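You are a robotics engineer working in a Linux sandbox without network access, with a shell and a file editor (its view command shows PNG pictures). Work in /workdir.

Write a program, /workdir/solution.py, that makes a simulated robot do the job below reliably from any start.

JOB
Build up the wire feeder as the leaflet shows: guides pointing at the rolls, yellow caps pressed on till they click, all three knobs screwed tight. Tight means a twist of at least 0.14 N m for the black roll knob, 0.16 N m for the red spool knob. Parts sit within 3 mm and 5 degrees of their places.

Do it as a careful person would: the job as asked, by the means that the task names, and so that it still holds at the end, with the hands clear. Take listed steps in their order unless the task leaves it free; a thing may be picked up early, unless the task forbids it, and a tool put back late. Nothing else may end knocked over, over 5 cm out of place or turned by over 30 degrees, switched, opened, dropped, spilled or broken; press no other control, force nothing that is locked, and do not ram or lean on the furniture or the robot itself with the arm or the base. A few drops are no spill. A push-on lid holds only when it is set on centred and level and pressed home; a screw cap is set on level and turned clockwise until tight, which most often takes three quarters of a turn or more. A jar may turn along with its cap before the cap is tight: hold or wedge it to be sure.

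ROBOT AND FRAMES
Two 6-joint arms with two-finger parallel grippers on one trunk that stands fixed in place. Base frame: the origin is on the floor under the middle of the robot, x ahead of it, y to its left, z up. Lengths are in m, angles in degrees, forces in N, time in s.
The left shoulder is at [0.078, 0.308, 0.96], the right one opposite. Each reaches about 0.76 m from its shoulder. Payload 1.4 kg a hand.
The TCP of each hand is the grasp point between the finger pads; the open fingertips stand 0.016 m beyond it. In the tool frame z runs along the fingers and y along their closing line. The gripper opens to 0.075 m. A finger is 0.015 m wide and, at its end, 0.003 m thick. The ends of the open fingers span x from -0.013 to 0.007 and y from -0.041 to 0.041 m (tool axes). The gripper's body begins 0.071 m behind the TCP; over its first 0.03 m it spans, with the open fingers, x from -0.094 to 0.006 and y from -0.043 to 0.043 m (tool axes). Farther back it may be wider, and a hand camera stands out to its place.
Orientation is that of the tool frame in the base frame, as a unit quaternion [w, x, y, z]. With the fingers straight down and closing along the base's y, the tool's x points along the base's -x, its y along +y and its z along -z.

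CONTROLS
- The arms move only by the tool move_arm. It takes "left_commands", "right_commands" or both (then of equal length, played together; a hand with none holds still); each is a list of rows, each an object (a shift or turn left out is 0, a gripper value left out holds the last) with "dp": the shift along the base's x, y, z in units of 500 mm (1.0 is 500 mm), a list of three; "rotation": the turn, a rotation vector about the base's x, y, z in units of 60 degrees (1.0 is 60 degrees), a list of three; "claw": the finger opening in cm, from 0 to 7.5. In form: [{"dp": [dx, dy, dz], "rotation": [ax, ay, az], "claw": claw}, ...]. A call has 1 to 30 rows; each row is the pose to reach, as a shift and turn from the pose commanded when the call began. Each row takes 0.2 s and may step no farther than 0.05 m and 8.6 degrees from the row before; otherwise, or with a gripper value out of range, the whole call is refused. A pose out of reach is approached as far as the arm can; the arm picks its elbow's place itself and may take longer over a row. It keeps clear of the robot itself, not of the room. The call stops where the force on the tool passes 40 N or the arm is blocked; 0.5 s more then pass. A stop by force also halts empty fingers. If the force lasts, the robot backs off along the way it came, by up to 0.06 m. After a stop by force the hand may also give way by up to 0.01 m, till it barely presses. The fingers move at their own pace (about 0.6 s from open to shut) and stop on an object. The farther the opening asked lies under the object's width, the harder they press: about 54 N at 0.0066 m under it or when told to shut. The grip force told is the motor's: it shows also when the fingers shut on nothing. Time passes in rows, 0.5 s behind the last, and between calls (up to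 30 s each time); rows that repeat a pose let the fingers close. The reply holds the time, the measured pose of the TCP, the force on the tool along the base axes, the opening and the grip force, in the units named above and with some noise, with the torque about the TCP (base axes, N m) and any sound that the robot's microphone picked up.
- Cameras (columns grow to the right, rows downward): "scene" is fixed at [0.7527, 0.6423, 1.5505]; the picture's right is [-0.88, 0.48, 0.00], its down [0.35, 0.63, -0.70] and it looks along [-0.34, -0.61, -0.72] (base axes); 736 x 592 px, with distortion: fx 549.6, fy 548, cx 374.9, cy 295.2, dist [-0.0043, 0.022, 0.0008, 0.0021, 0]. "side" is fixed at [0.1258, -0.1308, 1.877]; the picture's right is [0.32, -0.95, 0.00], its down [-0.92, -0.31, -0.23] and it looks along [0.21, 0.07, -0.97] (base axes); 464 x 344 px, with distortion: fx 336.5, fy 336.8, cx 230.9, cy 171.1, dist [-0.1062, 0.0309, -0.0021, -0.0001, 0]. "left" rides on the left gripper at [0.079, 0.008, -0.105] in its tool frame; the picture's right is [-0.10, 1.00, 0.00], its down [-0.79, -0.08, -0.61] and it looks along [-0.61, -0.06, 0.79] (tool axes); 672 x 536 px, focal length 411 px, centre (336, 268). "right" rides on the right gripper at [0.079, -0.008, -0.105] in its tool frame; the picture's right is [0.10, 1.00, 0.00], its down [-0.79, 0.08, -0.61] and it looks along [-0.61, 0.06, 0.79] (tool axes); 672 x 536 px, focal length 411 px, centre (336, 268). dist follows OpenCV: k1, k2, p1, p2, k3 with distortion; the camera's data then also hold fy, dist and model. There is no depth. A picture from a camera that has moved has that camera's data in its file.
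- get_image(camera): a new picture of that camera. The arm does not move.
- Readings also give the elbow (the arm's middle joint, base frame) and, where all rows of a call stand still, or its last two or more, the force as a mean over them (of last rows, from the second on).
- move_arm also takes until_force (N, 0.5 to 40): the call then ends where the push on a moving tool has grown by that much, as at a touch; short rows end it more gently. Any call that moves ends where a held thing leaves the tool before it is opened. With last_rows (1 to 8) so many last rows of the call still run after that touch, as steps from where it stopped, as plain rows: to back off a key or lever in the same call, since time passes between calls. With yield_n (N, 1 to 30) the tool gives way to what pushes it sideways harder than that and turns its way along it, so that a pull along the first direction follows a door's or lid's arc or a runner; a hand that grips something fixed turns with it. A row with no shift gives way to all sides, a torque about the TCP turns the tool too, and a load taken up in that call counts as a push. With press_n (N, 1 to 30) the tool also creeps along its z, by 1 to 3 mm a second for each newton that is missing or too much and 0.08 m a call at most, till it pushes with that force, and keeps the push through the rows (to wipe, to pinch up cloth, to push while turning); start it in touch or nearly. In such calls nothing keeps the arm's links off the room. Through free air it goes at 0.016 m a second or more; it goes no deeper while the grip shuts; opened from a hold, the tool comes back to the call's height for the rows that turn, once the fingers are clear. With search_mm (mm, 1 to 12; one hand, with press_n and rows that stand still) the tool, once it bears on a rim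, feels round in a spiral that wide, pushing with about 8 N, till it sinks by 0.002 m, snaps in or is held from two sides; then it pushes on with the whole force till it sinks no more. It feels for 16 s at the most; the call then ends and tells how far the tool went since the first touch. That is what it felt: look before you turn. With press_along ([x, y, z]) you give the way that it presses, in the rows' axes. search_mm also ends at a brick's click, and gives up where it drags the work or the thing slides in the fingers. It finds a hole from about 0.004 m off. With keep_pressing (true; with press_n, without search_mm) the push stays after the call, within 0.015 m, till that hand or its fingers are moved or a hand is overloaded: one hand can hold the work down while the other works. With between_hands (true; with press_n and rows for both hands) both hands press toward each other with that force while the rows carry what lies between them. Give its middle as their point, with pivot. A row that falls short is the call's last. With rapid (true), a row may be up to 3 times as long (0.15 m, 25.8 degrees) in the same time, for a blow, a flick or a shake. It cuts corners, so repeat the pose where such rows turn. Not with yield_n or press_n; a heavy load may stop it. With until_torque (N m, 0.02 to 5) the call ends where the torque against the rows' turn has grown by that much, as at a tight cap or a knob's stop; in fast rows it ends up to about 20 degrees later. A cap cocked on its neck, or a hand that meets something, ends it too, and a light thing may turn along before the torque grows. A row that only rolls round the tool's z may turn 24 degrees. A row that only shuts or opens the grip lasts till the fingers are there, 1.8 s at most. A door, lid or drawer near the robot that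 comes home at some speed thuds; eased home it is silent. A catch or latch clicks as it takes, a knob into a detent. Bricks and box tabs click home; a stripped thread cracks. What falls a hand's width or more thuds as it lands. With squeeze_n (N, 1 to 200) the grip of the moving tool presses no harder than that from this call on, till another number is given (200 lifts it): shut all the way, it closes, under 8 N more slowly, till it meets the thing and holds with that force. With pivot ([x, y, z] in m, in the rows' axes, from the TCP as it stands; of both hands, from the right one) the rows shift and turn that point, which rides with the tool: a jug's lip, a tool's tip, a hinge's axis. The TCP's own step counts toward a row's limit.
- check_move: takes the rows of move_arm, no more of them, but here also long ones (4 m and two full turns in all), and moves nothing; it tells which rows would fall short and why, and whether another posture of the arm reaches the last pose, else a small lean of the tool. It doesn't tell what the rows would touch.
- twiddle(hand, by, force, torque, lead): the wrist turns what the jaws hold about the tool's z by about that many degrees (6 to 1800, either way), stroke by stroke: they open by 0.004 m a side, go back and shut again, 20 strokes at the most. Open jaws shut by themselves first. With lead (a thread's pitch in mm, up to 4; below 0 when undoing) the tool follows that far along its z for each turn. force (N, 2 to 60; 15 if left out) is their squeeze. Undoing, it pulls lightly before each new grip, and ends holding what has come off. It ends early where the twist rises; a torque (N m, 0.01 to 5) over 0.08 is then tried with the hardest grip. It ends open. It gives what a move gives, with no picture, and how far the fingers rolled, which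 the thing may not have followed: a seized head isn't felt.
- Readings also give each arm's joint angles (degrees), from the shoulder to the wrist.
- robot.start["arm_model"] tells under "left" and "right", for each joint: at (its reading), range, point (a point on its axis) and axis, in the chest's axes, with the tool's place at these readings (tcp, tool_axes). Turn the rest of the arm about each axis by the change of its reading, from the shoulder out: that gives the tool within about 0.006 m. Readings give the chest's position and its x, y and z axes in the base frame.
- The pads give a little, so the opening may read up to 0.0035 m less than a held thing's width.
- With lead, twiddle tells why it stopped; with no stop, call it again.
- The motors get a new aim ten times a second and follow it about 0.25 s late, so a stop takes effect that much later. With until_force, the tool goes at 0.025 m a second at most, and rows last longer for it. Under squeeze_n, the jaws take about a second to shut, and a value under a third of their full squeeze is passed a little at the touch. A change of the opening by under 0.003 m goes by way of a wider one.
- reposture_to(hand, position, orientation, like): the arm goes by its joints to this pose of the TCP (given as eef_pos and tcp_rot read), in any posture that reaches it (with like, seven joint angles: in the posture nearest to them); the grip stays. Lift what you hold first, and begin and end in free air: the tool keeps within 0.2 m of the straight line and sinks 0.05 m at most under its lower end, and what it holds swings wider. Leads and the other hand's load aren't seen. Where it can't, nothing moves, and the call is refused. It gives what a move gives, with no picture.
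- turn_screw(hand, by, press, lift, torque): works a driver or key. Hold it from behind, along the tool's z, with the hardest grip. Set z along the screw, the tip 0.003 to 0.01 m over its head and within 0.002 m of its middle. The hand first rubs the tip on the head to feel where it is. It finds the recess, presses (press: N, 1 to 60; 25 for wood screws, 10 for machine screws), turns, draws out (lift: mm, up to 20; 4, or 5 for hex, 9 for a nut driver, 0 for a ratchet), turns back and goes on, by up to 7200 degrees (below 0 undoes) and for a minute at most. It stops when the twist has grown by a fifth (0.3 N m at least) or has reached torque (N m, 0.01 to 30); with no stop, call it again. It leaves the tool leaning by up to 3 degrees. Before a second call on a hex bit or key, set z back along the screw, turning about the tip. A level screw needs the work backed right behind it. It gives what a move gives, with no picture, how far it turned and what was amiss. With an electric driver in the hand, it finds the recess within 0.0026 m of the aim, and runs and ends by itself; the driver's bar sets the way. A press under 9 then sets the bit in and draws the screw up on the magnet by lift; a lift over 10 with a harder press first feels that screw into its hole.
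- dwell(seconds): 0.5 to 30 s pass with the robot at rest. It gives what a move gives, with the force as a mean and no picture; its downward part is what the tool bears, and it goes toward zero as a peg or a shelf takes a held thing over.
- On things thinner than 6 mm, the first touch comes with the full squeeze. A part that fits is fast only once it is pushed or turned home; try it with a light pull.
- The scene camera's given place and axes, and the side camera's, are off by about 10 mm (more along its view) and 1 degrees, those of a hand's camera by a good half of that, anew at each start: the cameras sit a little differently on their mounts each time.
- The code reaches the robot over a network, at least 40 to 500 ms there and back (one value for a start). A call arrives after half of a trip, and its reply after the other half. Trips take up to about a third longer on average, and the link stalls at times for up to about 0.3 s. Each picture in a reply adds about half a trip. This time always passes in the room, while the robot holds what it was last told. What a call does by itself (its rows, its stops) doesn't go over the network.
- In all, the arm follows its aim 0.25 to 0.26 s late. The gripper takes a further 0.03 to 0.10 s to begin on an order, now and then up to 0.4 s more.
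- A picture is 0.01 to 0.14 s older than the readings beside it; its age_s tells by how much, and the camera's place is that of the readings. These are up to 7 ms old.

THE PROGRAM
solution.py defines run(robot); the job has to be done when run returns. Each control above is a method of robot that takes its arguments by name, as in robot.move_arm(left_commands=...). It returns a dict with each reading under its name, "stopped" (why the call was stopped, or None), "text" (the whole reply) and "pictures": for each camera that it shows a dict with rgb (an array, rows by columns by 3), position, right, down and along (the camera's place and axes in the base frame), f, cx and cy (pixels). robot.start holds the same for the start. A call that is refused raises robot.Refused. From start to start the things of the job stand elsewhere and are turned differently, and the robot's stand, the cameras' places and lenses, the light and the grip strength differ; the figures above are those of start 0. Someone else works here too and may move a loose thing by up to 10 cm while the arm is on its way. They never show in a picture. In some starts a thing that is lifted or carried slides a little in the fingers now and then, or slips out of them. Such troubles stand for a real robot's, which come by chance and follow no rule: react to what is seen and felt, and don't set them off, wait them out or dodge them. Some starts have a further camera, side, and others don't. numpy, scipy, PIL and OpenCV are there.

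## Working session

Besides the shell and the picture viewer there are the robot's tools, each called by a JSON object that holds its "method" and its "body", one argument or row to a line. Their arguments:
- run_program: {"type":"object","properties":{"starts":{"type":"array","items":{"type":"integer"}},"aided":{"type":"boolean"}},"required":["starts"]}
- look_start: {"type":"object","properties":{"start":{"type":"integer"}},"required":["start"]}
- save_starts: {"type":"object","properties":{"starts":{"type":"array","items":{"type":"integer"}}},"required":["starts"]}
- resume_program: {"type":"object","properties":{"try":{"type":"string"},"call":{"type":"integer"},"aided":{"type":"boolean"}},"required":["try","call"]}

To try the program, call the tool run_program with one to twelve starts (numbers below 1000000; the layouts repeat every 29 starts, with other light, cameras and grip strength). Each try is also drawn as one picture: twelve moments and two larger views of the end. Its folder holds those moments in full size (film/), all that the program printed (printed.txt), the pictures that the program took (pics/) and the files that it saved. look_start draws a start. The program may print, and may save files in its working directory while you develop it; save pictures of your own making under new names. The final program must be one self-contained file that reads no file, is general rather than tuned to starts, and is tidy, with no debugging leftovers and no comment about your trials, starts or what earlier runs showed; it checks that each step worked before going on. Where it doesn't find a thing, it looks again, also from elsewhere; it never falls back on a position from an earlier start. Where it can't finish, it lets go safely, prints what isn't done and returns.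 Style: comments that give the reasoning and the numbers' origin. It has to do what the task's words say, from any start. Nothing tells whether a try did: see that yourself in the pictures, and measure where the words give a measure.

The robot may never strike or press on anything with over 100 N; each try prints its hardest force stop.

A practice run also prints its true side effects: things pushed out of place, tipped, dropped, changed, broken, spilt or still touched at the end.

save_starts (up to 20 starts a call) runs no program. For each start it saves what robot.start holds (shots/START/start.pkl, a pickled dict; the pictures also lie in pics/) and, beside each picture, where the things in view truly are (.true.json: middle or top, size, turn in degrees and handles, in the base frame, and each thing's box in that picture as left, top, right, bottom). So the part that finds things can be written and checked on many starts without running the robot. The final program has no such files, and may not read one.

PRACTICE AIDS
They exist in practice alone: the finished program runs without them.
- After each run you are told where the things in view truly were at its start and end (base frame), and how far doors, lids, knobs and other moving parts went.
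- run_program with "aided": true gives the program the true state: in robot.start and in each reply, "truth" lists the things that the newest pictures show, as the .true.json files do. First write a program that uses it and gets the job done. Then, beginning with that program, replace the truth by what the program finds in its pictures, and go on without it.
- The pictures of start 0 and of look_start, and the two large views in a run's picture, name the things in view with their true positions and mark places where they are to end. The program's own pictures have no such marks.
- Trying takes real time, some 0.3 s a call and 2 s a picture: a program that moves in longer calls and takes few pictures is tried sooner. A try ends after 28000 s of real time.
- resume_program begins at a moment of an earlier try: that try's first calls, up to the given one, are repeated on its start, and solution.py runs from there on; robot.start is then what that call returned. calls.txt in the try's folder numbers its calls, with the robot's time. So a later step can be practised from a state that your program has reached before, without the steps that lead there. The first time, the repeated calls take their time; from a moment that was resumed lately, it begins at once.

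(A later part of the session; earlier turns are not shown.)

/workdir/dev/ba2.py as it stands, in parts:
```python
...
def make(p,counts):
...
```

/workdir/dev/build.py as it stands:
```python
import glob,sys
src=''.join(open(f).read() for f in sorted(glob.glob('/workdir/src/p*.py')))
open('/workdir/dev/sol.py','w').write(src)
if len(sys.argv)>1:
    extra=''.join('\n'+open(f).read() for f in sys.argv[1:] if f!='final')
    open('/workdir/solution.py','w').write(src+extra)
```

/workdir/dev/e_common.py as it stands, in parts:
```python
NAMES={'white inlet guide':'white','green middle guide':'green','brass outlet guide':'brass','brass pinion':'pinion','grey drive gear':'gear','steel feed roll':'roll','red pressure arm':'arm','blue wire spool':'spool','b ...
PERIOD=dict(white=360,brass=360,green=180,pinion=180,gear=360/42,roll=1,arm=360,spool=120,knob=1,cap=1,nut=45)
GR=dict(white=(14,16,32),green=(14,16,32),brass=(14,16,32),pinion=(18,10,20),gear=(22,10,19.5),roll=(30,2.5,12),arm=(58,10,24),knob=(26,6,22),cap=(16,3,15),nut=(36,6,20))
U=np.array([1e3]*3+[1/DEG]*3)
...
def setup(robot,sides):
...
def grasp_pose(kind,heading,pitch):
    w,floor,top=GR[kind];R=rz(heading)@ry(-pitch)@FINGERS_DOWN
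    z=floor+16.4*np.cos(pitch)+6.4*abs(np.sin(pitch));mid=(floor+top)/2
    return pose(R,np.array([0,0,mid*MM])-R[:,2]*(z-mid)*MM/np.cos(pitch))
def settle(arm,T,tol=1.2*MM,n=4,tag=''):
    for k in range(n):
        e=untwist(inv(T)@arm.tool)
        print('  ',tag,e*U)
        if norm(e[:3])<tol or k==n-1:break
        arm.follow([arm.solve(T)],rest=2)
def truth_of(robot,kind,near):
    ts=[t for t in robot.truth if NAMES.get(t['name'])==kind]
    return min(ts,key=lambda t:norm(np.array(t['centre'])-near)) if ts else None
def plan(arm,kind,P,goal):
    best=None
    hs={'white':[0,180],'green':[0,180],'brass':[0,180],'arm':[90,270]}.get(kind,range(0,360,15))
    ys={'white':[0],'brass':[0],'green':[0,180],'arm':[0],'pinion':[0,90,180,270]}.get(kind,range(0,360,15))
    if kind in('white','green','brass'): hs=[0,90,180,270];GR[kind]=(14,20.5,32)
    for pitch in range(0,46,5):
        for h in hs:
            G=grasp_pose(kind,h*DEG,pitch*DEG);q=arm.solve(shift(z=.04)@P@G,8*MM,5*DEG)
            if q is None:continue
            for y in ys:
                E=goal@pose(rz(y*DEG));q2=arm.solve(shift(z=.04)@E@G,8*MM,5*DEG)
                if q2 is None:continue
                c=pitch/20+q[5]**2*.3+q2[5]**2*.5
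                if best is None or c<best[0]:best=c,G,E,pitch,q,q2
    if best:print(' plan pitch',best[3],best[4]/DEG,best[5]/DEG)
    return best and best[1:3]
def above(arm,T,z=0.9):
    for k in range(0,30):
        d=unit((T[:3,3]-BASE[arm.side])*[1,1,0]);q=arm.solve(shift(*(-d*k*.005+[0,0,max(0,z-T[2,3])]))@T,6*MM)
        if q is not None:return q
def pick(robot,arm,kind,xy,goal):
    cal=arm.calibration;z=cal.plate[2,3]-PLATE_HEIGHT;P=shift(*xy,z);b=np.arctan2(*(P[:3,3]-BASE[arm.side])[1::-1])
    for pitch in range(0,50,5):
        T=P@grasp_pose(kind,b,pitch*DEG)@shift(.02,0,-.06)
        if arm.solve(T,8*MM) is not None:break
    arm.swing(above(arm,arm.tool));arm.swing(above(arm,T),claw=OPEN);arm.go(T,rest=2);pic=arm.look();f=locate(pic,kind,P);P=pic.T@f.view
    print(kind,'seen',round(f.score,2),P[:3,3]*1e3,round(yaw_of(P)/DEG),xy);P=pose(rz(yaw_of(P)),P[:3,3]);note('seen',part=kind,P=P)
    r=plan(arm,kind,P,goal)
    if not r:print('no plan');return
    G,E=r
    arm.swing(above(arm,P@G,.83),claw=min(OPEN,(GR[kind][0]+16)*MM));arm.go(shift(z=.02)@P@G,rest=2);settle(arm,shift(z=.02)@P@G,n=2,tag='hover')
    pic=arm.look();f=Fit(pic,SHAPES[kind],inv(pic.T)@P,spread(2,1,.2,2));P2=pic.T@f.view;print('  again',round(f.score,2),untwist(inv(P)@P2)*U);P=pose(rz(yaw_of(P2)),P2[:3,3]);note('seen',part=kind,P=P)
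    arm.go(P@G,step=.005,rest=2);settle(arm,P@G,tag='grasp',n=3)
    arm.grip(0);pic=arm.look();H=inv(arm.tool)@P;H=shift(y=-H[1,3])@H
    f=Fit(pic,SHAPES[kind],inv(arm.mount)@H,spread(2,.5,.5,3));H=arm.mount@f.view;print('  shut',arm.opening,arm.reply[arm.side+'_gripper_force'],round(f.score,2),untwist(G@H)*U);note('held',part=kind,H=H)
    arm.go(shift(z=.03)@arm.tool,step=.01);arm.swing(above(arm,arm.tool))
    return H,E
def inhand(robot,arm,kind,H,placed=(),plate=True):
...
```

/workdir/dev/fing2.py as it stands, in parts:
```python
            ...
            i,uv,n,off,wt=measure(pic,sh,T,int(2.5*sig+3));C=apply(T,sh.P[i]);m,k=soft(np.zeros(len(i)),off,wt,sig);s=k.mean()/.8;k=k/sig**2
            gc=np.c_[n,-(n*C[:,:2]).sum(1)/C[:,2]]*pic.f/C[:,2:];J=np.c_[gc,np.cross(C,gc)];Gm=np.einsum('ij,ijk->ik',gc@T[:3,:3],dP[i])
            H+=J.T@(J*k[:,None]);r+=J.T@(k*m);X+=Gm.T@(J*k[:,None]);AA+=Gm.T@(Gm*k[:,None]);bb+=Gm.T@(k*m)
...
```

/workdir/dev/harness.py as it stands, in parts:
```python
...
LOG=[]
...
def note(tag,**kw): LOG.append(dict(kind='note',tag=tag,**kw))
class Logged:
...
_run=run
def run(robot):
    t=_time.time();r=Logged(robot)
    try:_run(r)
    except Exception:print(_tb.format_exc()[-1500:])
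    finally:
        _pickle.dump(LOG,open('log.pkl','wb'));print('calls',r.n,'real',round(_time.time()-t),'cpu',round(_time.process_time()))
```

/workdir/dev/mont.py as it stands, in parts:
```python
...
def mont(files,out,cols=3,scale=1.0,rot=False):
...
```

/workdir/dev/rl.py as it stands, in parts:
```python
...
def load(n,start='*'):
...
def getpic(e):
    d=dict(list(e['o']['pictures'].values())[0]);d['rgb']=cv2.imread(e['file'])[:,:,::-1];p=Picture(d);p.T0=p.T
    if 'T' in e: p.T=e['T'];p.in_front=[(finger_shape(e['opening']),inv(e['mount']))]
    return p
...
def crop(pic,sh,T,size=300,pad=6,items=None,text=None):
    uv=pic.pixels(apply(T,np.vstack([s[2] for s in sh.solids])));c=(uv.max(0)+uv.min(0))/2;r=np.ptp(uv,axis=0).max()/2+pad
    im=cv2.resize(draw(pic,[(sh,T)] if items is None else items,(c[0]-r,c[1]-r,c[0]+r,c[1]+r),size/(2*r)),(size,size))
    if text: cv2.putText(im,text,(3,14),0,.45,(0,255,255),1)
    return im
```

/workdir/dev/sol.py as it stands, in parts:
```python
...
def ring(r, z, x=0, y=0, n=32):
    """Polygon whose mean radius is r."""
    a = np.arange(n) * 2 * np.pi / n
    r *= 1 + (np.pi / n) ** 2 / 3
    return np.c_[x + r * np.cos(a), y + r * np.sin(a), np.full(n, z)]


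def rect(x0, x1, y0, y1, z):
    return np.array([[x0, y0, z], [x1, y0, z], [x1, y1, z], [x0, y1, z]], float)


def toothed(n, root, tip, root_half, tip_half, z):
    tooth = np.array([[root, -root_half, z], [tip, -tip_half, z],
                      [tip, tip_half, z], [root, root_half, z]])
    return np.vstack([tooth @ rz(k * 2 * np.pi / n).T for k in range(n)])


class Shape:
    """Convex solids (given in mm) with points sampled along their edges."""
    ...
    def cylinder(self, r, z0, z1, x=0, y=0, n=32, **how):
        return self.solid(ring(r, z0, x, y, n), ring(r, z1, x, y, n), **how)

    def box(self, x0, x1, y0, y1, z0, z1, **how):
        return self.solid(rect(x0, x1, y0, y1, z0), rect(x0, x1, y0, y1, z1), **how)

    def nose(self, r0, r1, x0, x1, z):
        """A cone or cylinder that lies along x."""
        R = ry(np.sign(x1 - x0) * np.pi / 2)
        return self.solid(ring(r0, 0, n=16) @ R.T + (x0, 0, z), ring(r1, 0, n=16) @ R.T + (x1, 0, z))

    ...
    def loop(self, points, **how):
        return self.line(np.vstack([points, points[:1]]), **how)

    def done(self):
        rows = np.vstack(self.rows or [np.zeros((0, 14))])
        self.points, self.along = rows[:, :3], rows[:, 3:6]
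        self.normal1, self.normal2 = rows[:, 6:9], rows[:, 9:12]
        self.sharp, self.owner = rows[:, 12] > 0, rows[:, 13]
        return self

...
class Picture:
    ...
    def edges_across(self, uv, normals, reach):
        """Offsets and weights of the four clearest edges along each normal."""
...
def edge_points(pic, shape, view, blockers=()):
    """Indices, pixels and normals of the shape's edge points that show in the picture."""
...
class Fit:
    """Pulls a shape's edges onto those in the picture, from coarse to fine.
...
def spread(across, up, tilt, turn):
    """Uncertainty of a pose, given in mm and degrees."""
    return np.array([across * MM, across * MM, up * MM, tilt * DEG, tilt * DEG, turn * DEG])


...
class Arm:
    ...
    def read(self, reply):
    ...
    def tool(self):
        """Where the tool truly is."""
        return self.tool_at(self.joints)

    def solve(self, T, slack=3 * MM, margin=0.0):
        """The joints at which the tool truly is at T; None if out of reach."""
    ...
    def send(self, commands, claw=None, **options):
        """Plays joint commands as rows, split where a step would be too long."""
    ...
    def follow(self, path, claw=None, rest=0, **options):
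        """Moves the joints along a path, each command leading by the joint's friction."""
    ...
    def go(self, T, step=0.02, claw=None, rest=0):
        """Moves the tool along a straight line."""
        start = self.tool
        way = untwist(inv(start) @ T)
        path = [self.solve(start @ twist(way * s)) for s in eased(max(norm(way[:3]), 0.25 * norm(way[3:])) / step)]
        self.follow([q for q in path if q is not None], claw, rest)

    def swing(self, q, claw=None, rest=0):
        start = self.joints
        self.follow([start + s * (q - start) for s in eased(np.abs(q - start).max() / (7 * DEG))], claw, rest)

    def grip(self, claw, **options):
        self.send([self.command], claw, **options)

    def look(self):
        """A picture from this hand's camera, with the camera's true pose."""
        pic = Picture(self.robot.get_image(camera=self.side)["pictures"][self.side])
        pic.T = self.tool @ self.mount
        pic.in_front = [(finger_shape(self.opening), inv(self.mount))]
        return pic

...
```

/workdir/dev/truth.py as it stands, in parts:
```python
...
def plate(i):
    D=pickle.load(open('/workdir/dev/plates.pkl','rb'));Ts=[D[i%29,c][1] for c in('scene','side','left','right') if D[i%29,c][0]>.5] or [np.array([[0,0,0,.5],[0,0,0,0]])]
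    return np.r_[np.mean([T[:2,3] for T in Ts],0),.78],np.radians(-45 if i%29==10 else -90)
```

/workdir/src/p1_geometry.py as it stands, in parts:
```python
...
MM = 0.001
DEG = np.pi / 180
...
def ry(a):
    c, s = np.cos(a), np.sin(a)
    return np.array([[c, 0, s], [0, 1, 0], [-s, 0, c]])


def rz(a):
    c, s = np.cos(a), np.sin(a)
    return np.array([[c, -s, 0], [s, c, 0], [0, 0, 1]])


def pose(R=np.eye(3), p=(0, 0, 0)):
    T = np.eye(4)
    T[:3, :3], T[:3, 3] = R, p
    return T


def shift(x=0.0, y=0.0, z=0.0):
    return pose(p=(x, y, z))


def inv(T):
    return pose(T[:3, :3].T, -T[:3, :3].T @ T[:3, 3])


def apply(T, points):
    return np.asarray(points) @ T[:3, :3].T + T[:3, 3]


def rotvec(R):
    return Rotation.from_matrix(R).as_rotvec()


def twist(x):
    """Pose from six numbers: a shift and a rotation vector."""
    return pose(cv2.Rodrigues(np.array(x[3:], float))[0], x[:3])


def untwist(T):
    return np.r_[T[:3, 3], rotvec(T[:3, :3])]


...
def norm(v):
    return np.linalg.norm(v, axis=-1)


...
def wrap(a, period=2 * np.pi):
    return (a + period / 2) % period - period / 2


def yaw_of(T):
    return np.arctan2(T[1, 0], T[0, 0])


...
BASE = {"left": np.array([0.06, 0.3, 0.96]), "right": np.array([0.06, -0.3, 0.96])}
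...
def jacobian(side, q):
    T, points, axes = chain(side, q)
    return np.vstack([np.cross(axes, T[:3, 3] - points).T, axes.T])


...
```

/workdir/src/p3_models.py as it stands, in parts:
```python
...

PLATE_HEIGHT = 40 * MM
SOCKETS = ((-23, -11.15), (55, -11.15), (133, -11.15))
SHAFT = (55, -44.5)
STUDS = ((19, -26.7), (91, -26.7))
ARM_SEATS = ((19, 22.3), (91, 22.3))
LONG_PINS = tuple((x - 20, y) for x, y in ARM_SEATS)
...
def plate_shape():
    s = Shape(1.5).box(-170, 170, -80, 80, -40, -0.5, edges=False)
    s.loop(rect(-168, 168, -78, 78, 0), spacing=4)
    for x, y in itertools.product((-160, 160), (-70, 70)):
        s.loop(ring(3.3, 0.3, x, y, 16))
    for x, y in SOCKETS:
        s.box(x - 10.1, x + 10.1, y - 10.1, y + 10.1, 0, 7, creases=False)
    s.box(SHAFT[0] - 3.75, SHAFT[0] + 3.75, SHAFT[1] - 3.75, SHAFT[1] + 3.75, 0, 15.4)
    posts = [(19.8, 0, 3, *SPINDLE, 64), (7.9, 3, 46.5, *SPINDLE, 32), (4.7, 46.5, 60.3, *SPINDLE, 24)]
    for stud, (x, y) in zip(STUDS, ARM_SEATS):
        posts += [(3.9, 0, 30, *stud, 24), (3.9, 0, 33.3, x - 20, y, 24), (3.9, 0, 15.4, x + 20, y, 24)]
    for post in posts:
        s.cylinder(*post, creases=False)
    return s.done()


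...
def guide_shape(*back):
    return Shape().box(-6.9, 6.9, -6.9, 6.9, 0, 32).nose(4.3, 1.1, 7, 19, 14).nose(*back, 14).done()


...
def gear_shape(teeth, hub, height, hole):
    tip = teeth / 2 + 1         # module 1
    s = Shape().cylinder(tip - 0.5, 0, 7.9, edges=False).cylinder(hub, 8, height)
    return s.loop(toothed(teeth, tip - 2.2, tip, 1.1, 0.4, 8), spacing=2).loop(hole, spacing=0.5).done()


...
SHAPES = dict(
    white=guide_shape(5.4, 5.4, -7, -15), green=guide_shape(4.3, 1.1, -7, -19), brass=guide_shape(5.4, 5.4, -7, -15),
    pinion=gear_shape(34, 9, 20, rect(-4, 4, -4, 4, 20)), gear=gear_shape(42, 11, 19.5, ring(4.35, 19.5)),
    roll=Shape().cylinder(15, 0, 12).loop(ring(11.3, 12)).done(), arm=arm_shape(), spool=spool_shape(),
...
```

View /workdir/v/a.jpg

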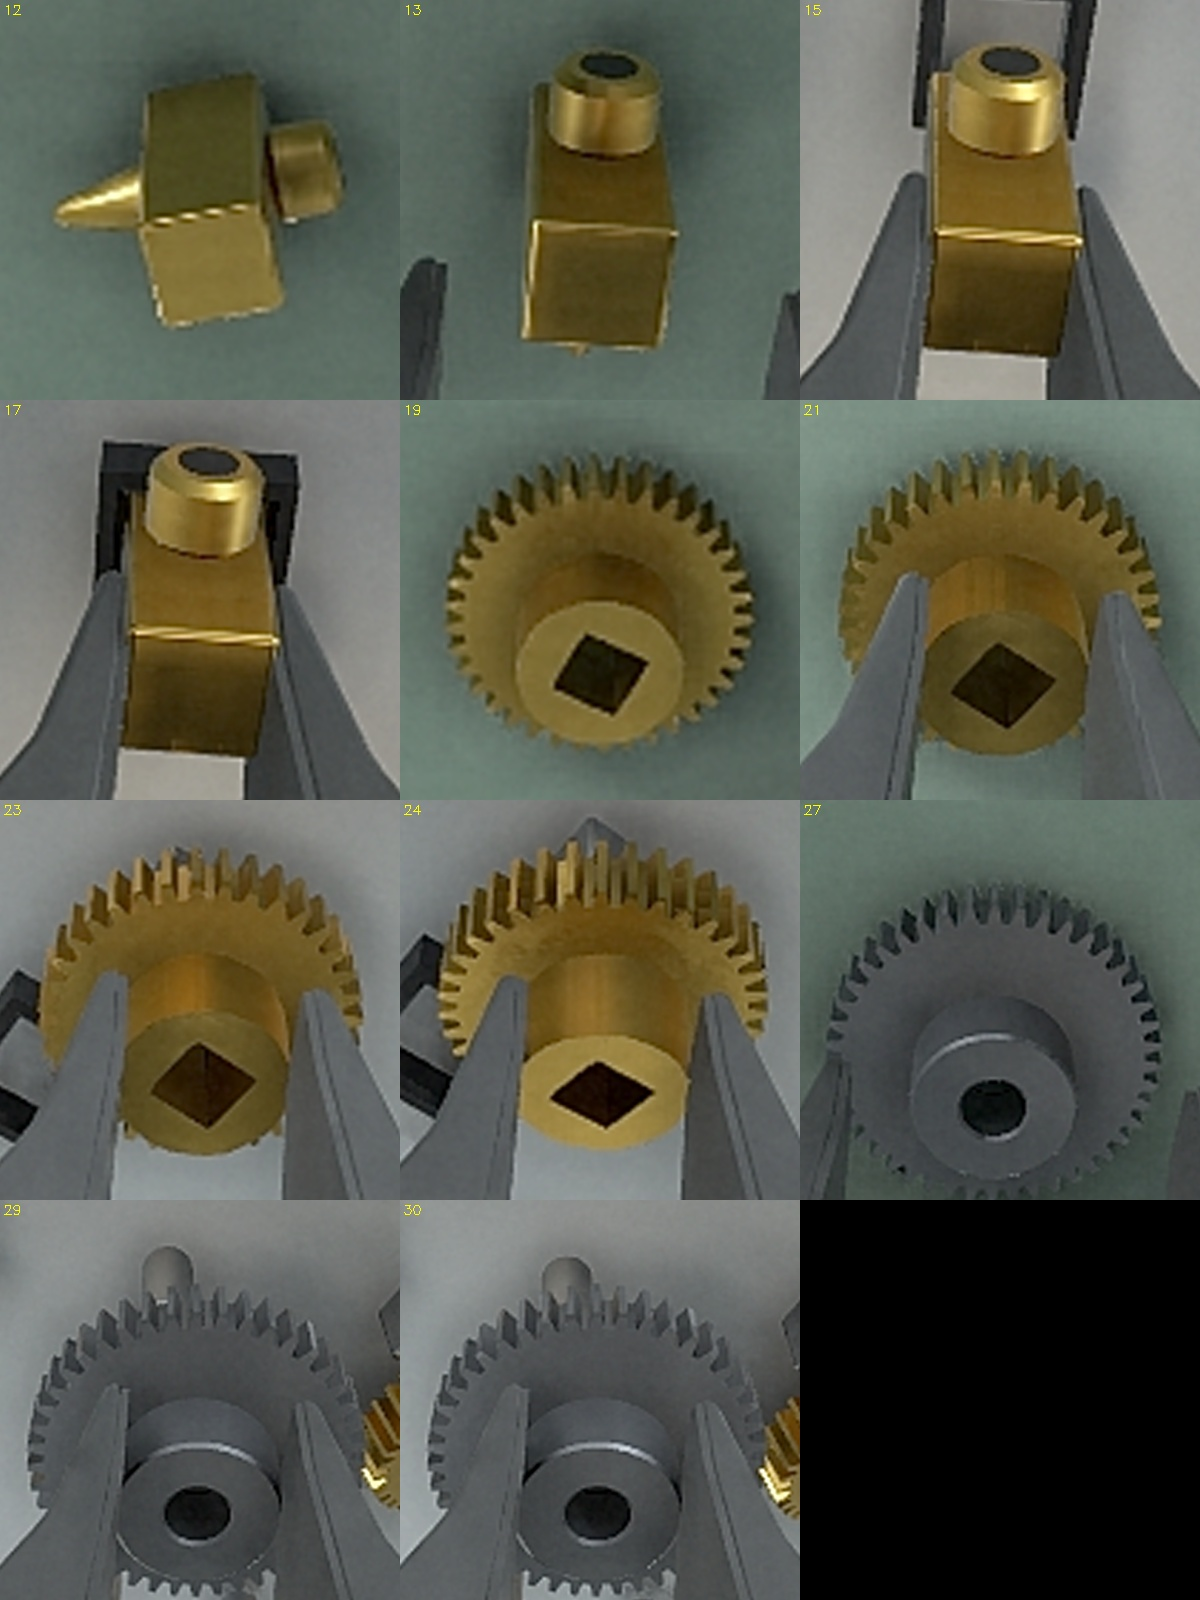

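```bash
cd /workdir/dev; cat > dims.py <<'E'
from rl import *; from mont import mont
def refine_dims(make,par,views,free=None,sched=(3,3,2,2,1.5,1.5,1,1,.7,.7,.7)):
    """views: list of [pic,view,spread]"""
    free=free or list(par);g0=[v[1] for v in views]
    for sig in sched:
        sh=make(par);dP=[]
        for k in free:
            for h in(1e-4,-1e-4):
                s2=make({**par,k:par[k]+h})
                if len(s2.points)==len(sh.points):break
            dP.append((s2.points-sh.points)/h)
        dP=np.stack(dP,2);A=np.eye(len(free))*0.3;b=np.zeros(len(free));keep=[];sc=[]
        for v,gs in zip(views,g0):
            pic,T,sd=v[:3];i,uv,n=edge_points(pic,sh,T,v[3] if len(v)>3 else ());off,w=pic.edges_across(uv,n,int(2.5*sig+3));C=apply(T,sh.points[i])
            vo=w*np.exp(-.5*(off/sig)**2);tot=vo.sum(1);m=(vo*off).sum(1)/(tot+1e-9);k=tot/(tot+.25);sc.append(k.mean()/.8)
            g=np.c_[n,-(n*C[:,:2]).sum(1)/C[:,2]]*pic.f/C[:,2:]@T[:3,:3];J=np.c_[g,np.cross(sh.points[i],g)];G=np.einsum('ij,ijk->ik',g,dP[i])
            Pr=np.diag(1/np.array(sd)**2);Hi=np.linalg.inv(J.T@(J*k[:,None])+Pr);X=G.T@(J*k[:,None]);r=J.T@(k*m)-Pr@untwist(inv(gs)@T)
            A+=G.T@(G*k[:,None])-X@Hi@X.T;b+=G.T@(k*m)-X@Hi@r;keep.append((Hi,X,r))
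        d=np.linalg.solve(A,b)
        for k,x in zip(free,d):par[k]+=x
        for v,(Hi,X,r) in zip(views,keep):v[1]=v[1]@twist(Hi@(r-X.T@d))
    print(np.round(sc,2),{k:round(float(v),2) for k,v in par.items()});return np.mean(sc)
E
cat > t.py <<'E'
from dims import *
L,P=load(12)
def gear(p):
    s=Shape().cylinder(p['R']-2,0,p['h']-.1,edges=False).cylinder(p['r'],p['h'],p['H'])
    s.loop(toothed(int(p['n']),p['root'],p['R'],p['w0'],p['w1'],p['h'])@rz(p['ph']*DEG).T,spacing=3)
    return s.loop(rect(-p['q'],p['q'],-p['q'],p['q'],p['H']) if p['R']<20 else ring(p['q'],p['H']),spacing=.53).done()
ims=[]
for ks,par,ns,off in (((19,20,21,22,23),dict(R=18,h=6,r=10,H=20,root=15.7,w0=1,w1=.4,q=4.2,ph=0),(32,34,36),(5,4,-9)),((26,27,28,29,30),dict(R=22,h=6,r=10.8,H=19.3,root=19.7,w0=1,w1=.4,q=4.3,ph=0),(40,41,42,43,44),(6,4,-3))):
  for n in ns:
    V=[];p=dict(par,n=n);sh=gear(p)
    for k in ks:
        e=P[k];x=[x for x in e['notes'] if x['tag'] in('seen','held')][0];pic=getpic(e);T=inv(pic.T)@x['P'] if x['tag']=='seen' else inv(e['mount'])@x['H']
        T=pose(T[:3,:3],T[:3,3]*(1.08 if ks[0]==19 else 1.03));T=pic.T@T;T=inv(pic.T)@pose(rz(yaw_of(T)),T[:3,3])
        f=max((Fit(pic,sh,T@pose(rz(y*DEG),(a,b,0)),spread(5,5,.5,3),(6,3,1.5)) for y in(-3,0,3) for a in(-.003,.003) for b in(-.003,.003)),key=lambda f:f.score);V.append([pic,f.view,spread(5,5,.5,5)])
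    s=refine_dims(gear,p,V,[k for k in p if k not in('R','n')]);print([((v[0].T@v[1])[:3,3]*1e3) for v in V[:2]])
    ims.append(crop(V[3][0],gear(p),V[3][1],400,18,text=f'{n} {s:.2f}'))
mont(ims,'../v/a.jpg',4)
E
python t.py
```

```text
[0.66 0.61 0.71 0.7  0.71] {'R': 18.0, 'h': 15.93, 'r': 9.31, 'H': 27.86, 'root': 15.65, 'w0': 2.21, 'w1': 1.65, 'q': 4.06, 'ph': 0.88, 'n': 32.0}
[array([ 393.24, -488.46,  733.37]), array([ 394.31, -490.08,  732.54])]
[0.71 0.65 0.74 0.72 0.71] {'R': 18.0, 'h': 14.67, 'r': 9.3, 'H': 27.23, 'root': 15.66, 'w0': 1.05, 'w1': 0.46, 'q': 4.07, 'ph': 0.4, 'n': 34.0}
[array([ 393.48, -488.66,  733.56]), array([ 394.56, -490.31,  733.1 ])]
[0.7  0.63 0.73 0.71 0.7 ] {'R': 18.0, 'h': 18.03, 'r': 9.18, 'H': 30.69, 'root': 15.47, 'w0': 2.49, 'w1': 1.94, 'q': 4.02, 'ph': -1.23, 'n': 36.0}
[array([ 392.39, -488.37,  732.16]), array([ 393.55, -489.99,  731.2 ])]
[0.69 0.64 0.6  0.66 0.64] {'R': 22.0, 'h': 14.47, 'r': 10.02, 'H': 25.78, 'root': 18.86, 'w0': 1.59, 'w1': 1.07, 'q': 4.08, 'ph': 0.8, 'n': 40.0}
[array([ 370.61, -142.63,  736.55]), array([ 372.6 , -142.75,  735.93])]
[0.67 0.6  0.55 0.58 0.57] {'R': 22.0, 'h': 14.25, 'r': 9.81, 'H': 26.61, 'root': 18.74, 'w0': 1.01, 'w1': 0.48, 'q': 4.04, 'ph': 1.84, 'n': 41.0}
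[array([ 369.64, -143.3 ,  737.94]), array([ 371.99, -143.42,  736.9 ])]
[0.68 0.65 0.58 0.63 0.59] {'R': 22.0, 'h': 14.98, 'r': 9.82, 'H': 26.89, 'root': 18.97, 'w0': 0.93, 'w1': 0.38, 'q': 4.03, 'ph': 0.65, 'n': 42.0}
[array([ 369.62, -143.25,  737.7 ]), array([ 371.94, -143.22,  736.52])]
[0.76 0.7  0.67 0.68 0.69] {'R': 22.0, 'h': 13.75, 'r': 10.22, 'H': 25.11, 'root': 19.82, 'w0': 1.05, 'w1': 0.44, 'q': 4.15, 'ph': 0.66, 'n': 43.0}
[array([ 372.15, -141.77,  733.97]), array([ 373.88, -141.83,  733.82])]
[0.65 0.64 0.59 0.62 0.6 ] {'R': 22.0, 'h': 15.28, 'r': 9.9, 'H': 27.01, 'root': 18.31, 'w0': 1.62, 'w1': 1.13, 'q': 4.05, 'ph': 0.97, 'n': 44.0}
[array([ 370.29, -142.87,  736.27]), array([ 372.02, -143.16,  736.31])]
```

View /workdir/v/a.jpg

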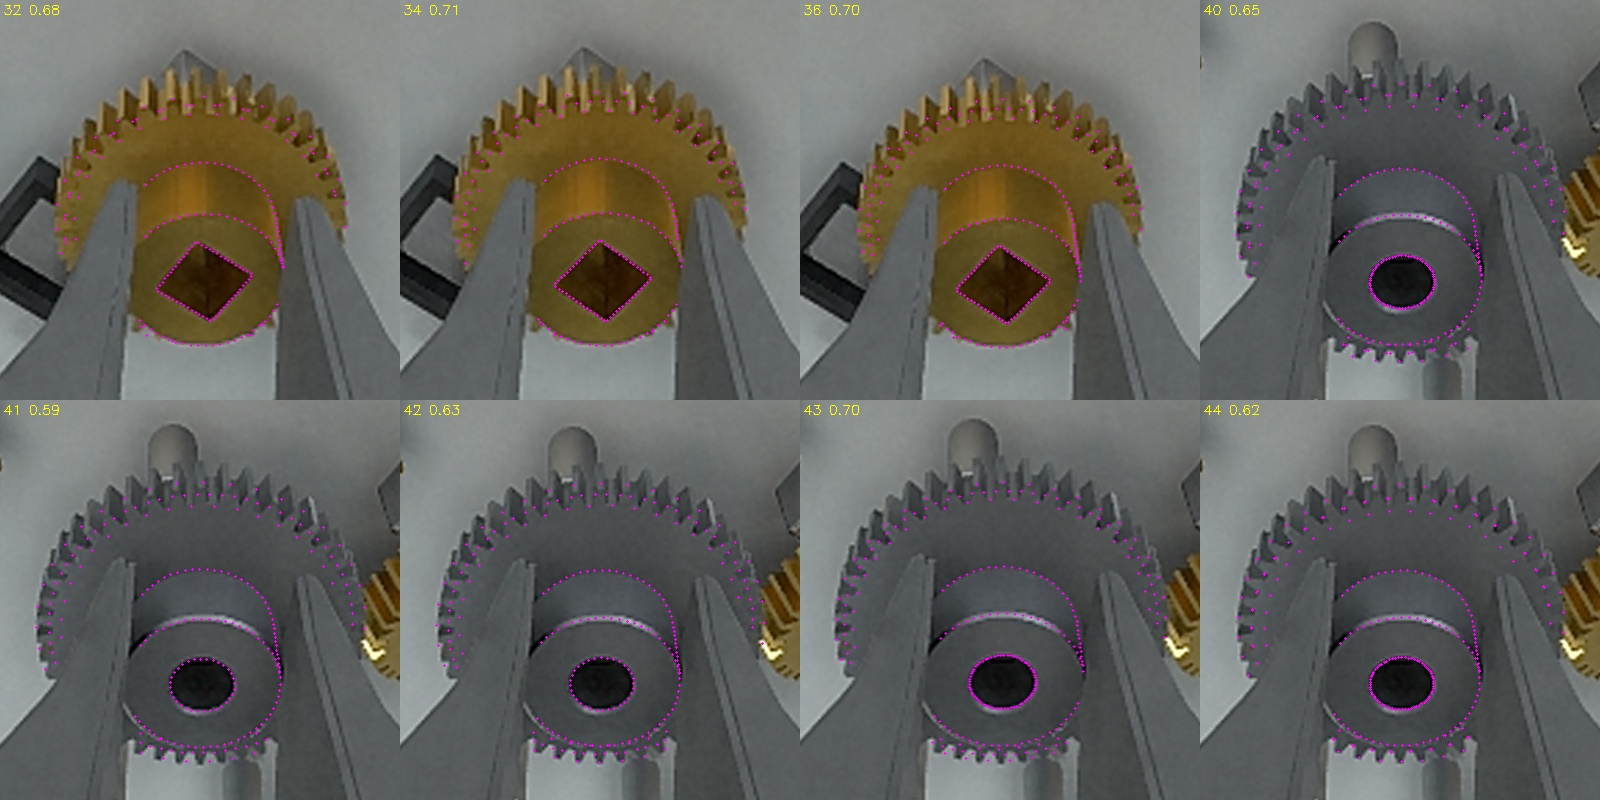

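```bash
cd /workdir/dev; cat > t.py <<'E'
from dims import *
L,P=load(12)
def gear(p):
    s=Shape().cylinder(p['R']-2,0,p['h']-.1,edges=False).cylinder(p['r'],p['h'],p['H'])
    s.loop(toothed(int(p['n']),p['root'],p['R'],p['w0'],p['w1'],p['h'])@rz(p['ph']*DEG).T,spacing=3)
    return s.loop(rect(-p['q'],p['q'],-p['q'],p['q'],p['H']) if p['R']<21 else ring(p['q'],p['H']),spacing=.53).done()
def guide(p):
    a=p['a'];return Shape().box(-a,a,-a,a,0,p['H']).nose(p['r0'],p['r1'],a,p['l'],p['h']).nose(p['rb'],p['rb'],-a,-p['lb'],p['h']).loop(ring(p['q'],0,n=16)@ry(np.pi/2).T+(-p['le'],0,p['h']),normal=(-1,0,0)).done()
ims=[]
for mk,ks,par,ns,fix in ((gear,(19,20,21,22,23),dict(R=19.3,h=7,r=10,H=20,root=16.8,w0=1.1,w1=.5,q=4.35,ph=0),(33,34,35,36),'r H n'),(gear,(26,27,28,29,30),dict(R=23.4,h=7,r=10.9,H=19.3,root=21,w0=1.1,w1=.5,q=4.4,ph=0),(42,43,44),'r H n ph'),(guide,(12,13,14,15,16),dict(a=7,H=32,r0=4.3,r1=1.1,l=19,h=14,rb=5.4,lb=14,le=15,q=2.6),(0,),'a n')):
  for n in ns:
    V=[];p=dict(par,n=n);sh=mk(p)
    for k in ks:
        e=P[k];x=[x for x in e['notes'] if x['tag'] in('seen','held')][0];pic=getpic(e);T=inv(pic.T)@x['P'] if x['tag']=='seen' else inv(e['mount'])@x['H']
        T=pose(T[:3,:3],T[:3,3]*{19:1.08,26:1.03,12:1}[ks[0]]);T=pic.T@T;T=inv(pic.T)@pose(rz(yaw_of(T)),T[:3,3])
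        f=max((Fit(pic,sh,T@pose(rz(y*DEG),(a,b,0)),spread(5,5,.5,3),(6,3,1.5)) for y in((-3,0,3) if ks[0]!=19 else (0,90,180,270)) for a in(-.003,0,.003) for b in(-.003,0,.003)),key=lambda f:f.score);V.append([pic,f.view,spread(5,5,.2,5)])
    s=refine_dims(mk,p,V,[k for k in p if k not in fix.split()]);print([((v[0].T@v[1])[:3,3]*1e3) for v in V[:3]],round(yaw_of(V[0][0].T@V[0][1])/DEG),untwist(e['mount']@V[3][1])*U)
    ims.append(crop(V[3][0],mk(p),V[3][1],400,18,text=f'{n} {s:.2f}'))
mont(ims,'../v/a.jpg',4)
E
python t.py
```

```text
[0.69 0.61 0.73 0.71 0.7 ] {'R': 19.44, 'h': 6.95, 'r': 10.0, 'H': 20.0, 'root': 16.92, 'w0': 1.09, 'w1': 0.48, 'q': 4.37, 'ph': 0.16, 'n': 33.0}
[array([ 400.02, -491.62,  728.75]), array([ 400.43, -491.85,  729.81]), array([ 400.56, -493.63,  729.65])] 38 [ -9.07   0.14  38.83  84.1  159.03   1.1 ]
[0.7  0.61 0.73 0.71 0.73] {'R': 19.41, 'h': 7.07, 'r': 10.0, 'H': 20.0, 'root': 17.02, 'w0': 0.59, 'w1': -0.04, 'q': 4.36, 'ph': 0.42, 'n': 34.0}
[array([ 400.14, -491.54,  728.62]), array([ 400.38, -491.83,  730.  ]), array([ 400.42, -493.55,  729.77])] -53 [  -8.88    0.07   38.55 -157.27   85.97   -0.04]
[0.77 0.68 0.82 0.76 0.79] {'R': 19.23, 'h': 6.79, 'r': 10.0, 'H': 20.0, 'root': 16.97, 'w0': 1.09, 'w1': 0.48, 'q': 4.37, 'ph': -0.64, 'n': 35.0}
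[array([ 400.19, -491.62,  728.37]), array([ 400.51, -491.69,  729.79]), array([ 400.54, -493.63,  729.61])] 128 [ -9.1    0.06  38.91 -43.5  174.16   1.  ]
[0.81 0.75 0.86 0.81 0.82] {'R': 19.22, 'h': 7.58, 'r': 10.0, 'H': 20.0, 'root': 17.08, 'w0': 1.07, 'w1': 0.45, 'q': 4.34, 'ph': 0.18, 'n': 36.0}
[array([ 399.7 , -491.44,  729.47]), array([ 399.99, -491.78,  730.65]), array([ 399.89, -493.48,  730.61])] 128 [ -8.58   0.01  38.11 -50.12 172.26   0.73]
[0.73 0.69 0.63 0.67 0.64] {'R': 24.68, 'h': 6.25, 'r': 10.9, 'H': 19.3, 'root': 21.1, 'w0': 1.0, 'w1': 0.39, 'q': 4.47, 'ph': 0.0, 'n': 42.0}
[array([ 378.66, -137.77,  727.7 ]), array([ 379.31, -138.45,  729.7 ]), array([ 379.67, -135.92,  727.91])] 15 [-14.05   0.49  37.24 -17.2  177.78  -0.1 ]
[0.75 0.7  0.65 0.66 0.63] {'R': 24.24, 'h': 6.98, 'r': 10.9, 'H': 19.3, 'root': 21.1, 'w0': 0.98, 'w1': 0.36, 'q': 4.44, 'ph': 0.0, 'n': 43.0}
[array([ 378.07, -138.21,  728.7 ]), array([ 378.63, -138.95,  730.79]), array([ 378.43, -136.91,  730.14])] 11 [-13.86   0.37  36.88 -28.83 176.26   0.19]
[0.86 0.81 0.71 0.8  0.8 ] {'R': 23.24, 'h': 8.19, 'r': 10.9, 'H': 19.3, 'root': 21.01, 'w0': 1.05, 'w1': 0.45, 'q': 4.34, 'ph': 0.0, 'n': 44.0}
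[array([ 376.98, -138.77,  730.74]), array([ 377.88, -139.32,  732.25]), array([ 377.16, -137.73,  732.06])] 8 [-10.57  -0.01  32.69 -28.67 176.56   0.06]
[0.66 0.83 0.81 0.76 0.73] {'a': 7.0, 'H': 31.93, 'r0': 1.37, 'r1': -0.28, 'l': 18.13, 'h': 12.19, 'rb': 5.55, 'lb': 13.54, 'le': 14.75, 'q': 3.16, 'n': 0.0}
[array([ 365.2 , -277.02,  729.67]), array([ 366.32, -281.31,  725.65]), array([ 367.93, -278.56,  727.  ])] -71 [ -0.68  -0.14  38.02  -1.13 179.51   0.96]
```

View /workdir/v/a.jpg

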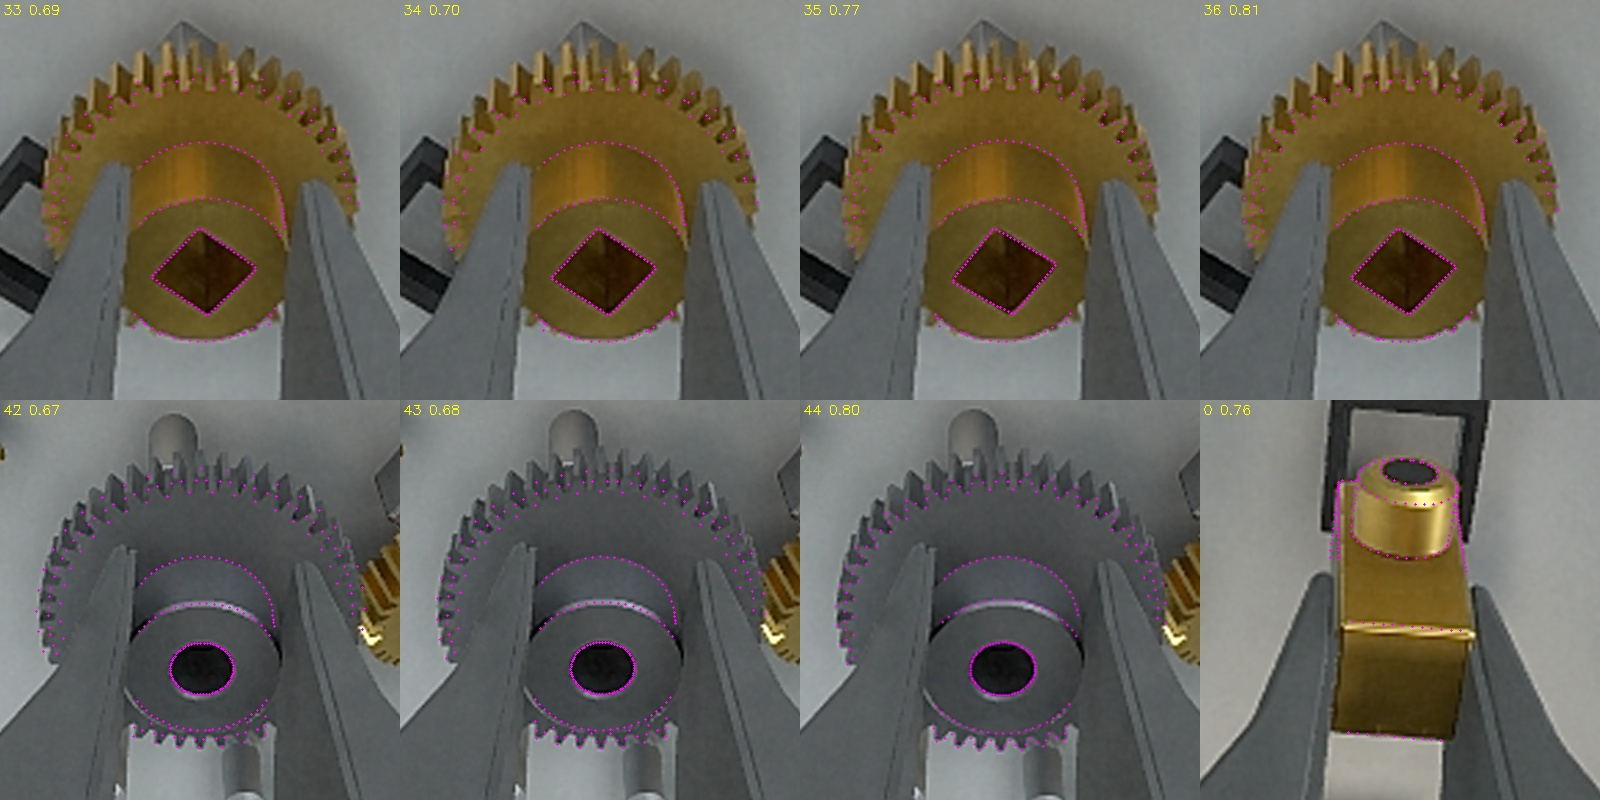

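```bash
cd /workdir/dev; python - <<'E'
import re
s=open('../src/p3_models.py').read()
s=s.replace("PLATE_HEIGHT = 40 * MM","PLATE_HEIGHT = 42 * MM").replace("-80, 80, -40, -0.5","-80, 80, -42, -0.5")
s=s.replace("Shape().box(-6.9, 6.9, -6.9, 6.9, 0, 32)","Shape().box(-6.75, 6.75, -6.75, 6.75, 0.2, 31.7)")
s=s.replace("guide_shape(5.4, 5.4, -7, -15)","guide_shape(5.4, 5.4, -7, -14)")
s=s.replace("gear_shape(34, 9, 20, rect(-4, 4, -4, 4, 20)), gear=gear_shape(42, 11, 19.5, ring(4.35, 19.5))","gear_shape(36, 9.9, 20, rect(-4.3, 4.3, -4.3, 4.3, 20)), gear=gear_shape(44, 10.8, 19.1, ring(4.3, 19.1))")
s=s.replace("toothed(teeth, tip - 2.2, tip, 1.1, 0.4, 8)","toothed(teeth, tip - 2.15, tip, 1.05, 0.45, 8)")
open('../src/p3_models.py','w').write(s)
s=open('e_common.py').read()
s=s.replace("pinion=180,gear=360/42","pinion=90,gear=360/44").replace("pinion=(18,10,20)","pinion=(20,10,20)")
s=s.replace("if arm.solve(T,8*MM) is not None:break","if arm.solve(T,20*MM) is not None:break").replace("@G,8*MM,5*DEG)","@G,20*MM,5*DEG)")
s=s.replace("""        print('  ',tag,e*U)
        if norm(e[:3])<tol or k==n-1:break""","""        if norm(e[:3])<tol or k==n-1:print('  ',tag,k,e*U);break""").replace("tol=1.2*MM","tol=2*MM")
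open('e_common.py','w').write(s)
s=open('harness.py').read()
s=s.replace("def run(robot):\n    t=_time.time();r=Logged(robot)","def run(robot):\n    import sys;so=sys.stdout;sys.stdout=open('out.txt','w')\n    t=_time.time();r=Logged(robot)").replace("        _pickle.dump(LOG","        sys.stdout.close();sys.stdout=so;print(open('out.txt').read()[-300:])\n        _pickle.dump(LOG")
open('harness.py','w').write(s)
E
cat > e3.py <<'E'
def pulse_for(d):
    return np.where(np.abs(d)>np.array([9,9,9,.04,.04,.3])*DEG,np.sign(d)*np.array([0,0,0,.8,.78,1.2])*DEG+d/np.array([1,1,1,.3,.25,.37]),0)
def aim(arm,H,p,yaw=None):
    q=arm.joints;P=arm.tool@H;J=jacobian(arm.side,q);J[:3]+=np.cross(J[3:].T,P[:3,3]-arm.tool[:3,3]).T;d=np.zeros(6)
    if yaw is not None and abs(wrap(yaw-yaw_of(P)))>1*DEG: d[[1,3,4,5]]=np.linalg.solve(J[[0,1,2,5]][:,[1,3,4,5]],np.r_[p-P[:3,3],wrap(yaw-yaw_of(P))])
    else: d[[1,3,4]]=np.linalg.solve(J[:3,[1,3,4]],p-P[:3,3])
    return d
S2=np.eye(6)[1]*DEG
def peck(arm,H,p,yaw=None,lead=2.3):
    d=aim(arm,H,p,yaw);q=arm.joints;g=q+d;A=np.clip(pulse_for(d),-4*DEG,4*DEG);up=q.copy();up[1]=g[1]-3*DEG
    arm.send([up,up,up+A,g-3*S2,g+.6*S2,g+(lead-.6)*S2,g+lead*S2,g+lead*S2]);return d
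def run(robot):
    truth=robot.start['truth'];rng=np.random.default_rng()
    cal,arms=setup(robot,['right']);arm=arms['right'];placed=[]
    S=STUDS[1]
    for kind,xy,z,yaw,mouth in (('brass',SOCKETS[2],0,180,7),('pinion',SHAFT,0,0,15.4),('gear',S,0,0,30),('roll',S,8,0,19.5),('knob',S,20,0,30),('arm',ARM_SEATS[1],0,0,33.3),('cap',LONG_PINS[1],24.5,0,33.3)):
        t=min((t for t in truth if NAMES.get(t['name'])==kind),key=lambda t:t['centre'][1]);arm.correction=np.eye(4)
        goal=cal.plate@pose(rz(yaw*DEG),np.r_[xy,z]*MM)
        r=pick(robot,arm,kind,t['centre'][:2],goal)
        if not r:continue
        H,E=r;up=lambda h:shift(z=(mouth-z+h)*MM)@E@inv(H);M=E[:3,3]+[0,0,(mouth-z)*MM]
        def where(tag):
            D=inv(E)@arm.tool@H;e=np.r_[(arm.tool@H)[:3,3]-M,rotvec(D[:3,:3])]*U;t=truth_of(robot,kind,M);r=arm.reply
            print('  ',tag,e,'F',r['right_wrist_force'],r['right_torque'][2],'lead',(arm.command-arm.q)/DEG,t and (t['foot_top_z'][0],t['yaw'],t['tilt']),r['stopped'] or '',r.get('sound',''),[k for k in r if k not in robot.start and 'mean' not in k]);note('where',what=tag,part=kind,e=e,t=t);return e
        arm.swing(above(arm,up(20)));arm.go(up(15),rest=2);H=inhand(robot,arm,kind,H,placed)
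        arm.go(up(6),step=.003,rest=2);H=inhand(robot,arm,kind,H,placed);where('pre')
        Y=yaw_of(E) if kind in('brass','pinion','arm') else None
        for k in range(40):
            o=np.r_[rng.normal(0,.7*MM if k<12 else .4*MM,2),0]*(k>1);d=peck(arm,H,M+o,Y);e=where(f'peck {o[:2]*1e3} {d[3:]/DEG}')
            if k in(3,8,16,24):H=inhand(robot,arm,kind,H,placed)
            if e[2]<-2 and (k>=12 or kind in('knob','cap') and k>3):break
        H=inhand(robot,arm,kind,H,placed)
        if kind=='knob':
            C=shift(*(arm.tool@H)[:3,3]);b=np.arctan2(*(M-BASE['right'])[1::-1]);arm.grip(.038);done=0
            for s in range(22):
                C[2,3]=truth_of(robot,kind,M)['foot_top_z'][0]-.782+cal.plate[2,3];C[:2,3]=M[:2]
                Q=[arm.solve(C@shift(z=.003)@grasp_pose('knob',b+h*DEG,20*DEG),6*MM) for h in range(84,-85,-7)];Q=[q for q in Q if q is not None]
                i=np.argmin([abs(q[5]-arm.q[5]) for q in Q]);arm.follow(Q[i::-1],rest=1);arm.grip(0);H=inv(arm.tool)@C;where(f'stroke {s} {len(Q)}')
                for i in range(1,len(Q),4):
                    arm.follow(Q[i:i+4]);where('turn')
                    if abs(arm.command-arm.q)[5]>2.5*DEG:done+=1
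                    if done>1:break
                arm.grip(.038)
                if s%4==0 or done>1:arm.look()
                if done>1:break
        elif kind=='cap':
            q=arm.joints;J=jacobian('right',q)
            for F in (3,6,10,15,20,25,30,36):
                arm.send([q+np.array([0,1.7,.8,0,0,0])*DEG-J[2]*F/np.array([80,80,80,10,10,10])]*2);where(f'press {F}');print(arm.reply['text'].split('chest axes')[-1][55:])
            arm.send([arm.joints]*2)
        else:
            arm.go(shift(z=-.003)@E@inv(H),step=.003,rest=1);where('seated');H=inhand(robot,arm,kind,H,placed);where('seated');arm.send([arm.joints])
        arm.grip((GR[kind][0]+8)*MM);arm.go(shift(z=.04)@arm.tool,step=.008);arm.look();print(truth_of(robot,kind,E[:3,3]),E[:3,3]*1e3);placed.append((kind,E))
E
python build.py e_common.py e3.py harness.py
```

```text
(no output)
```

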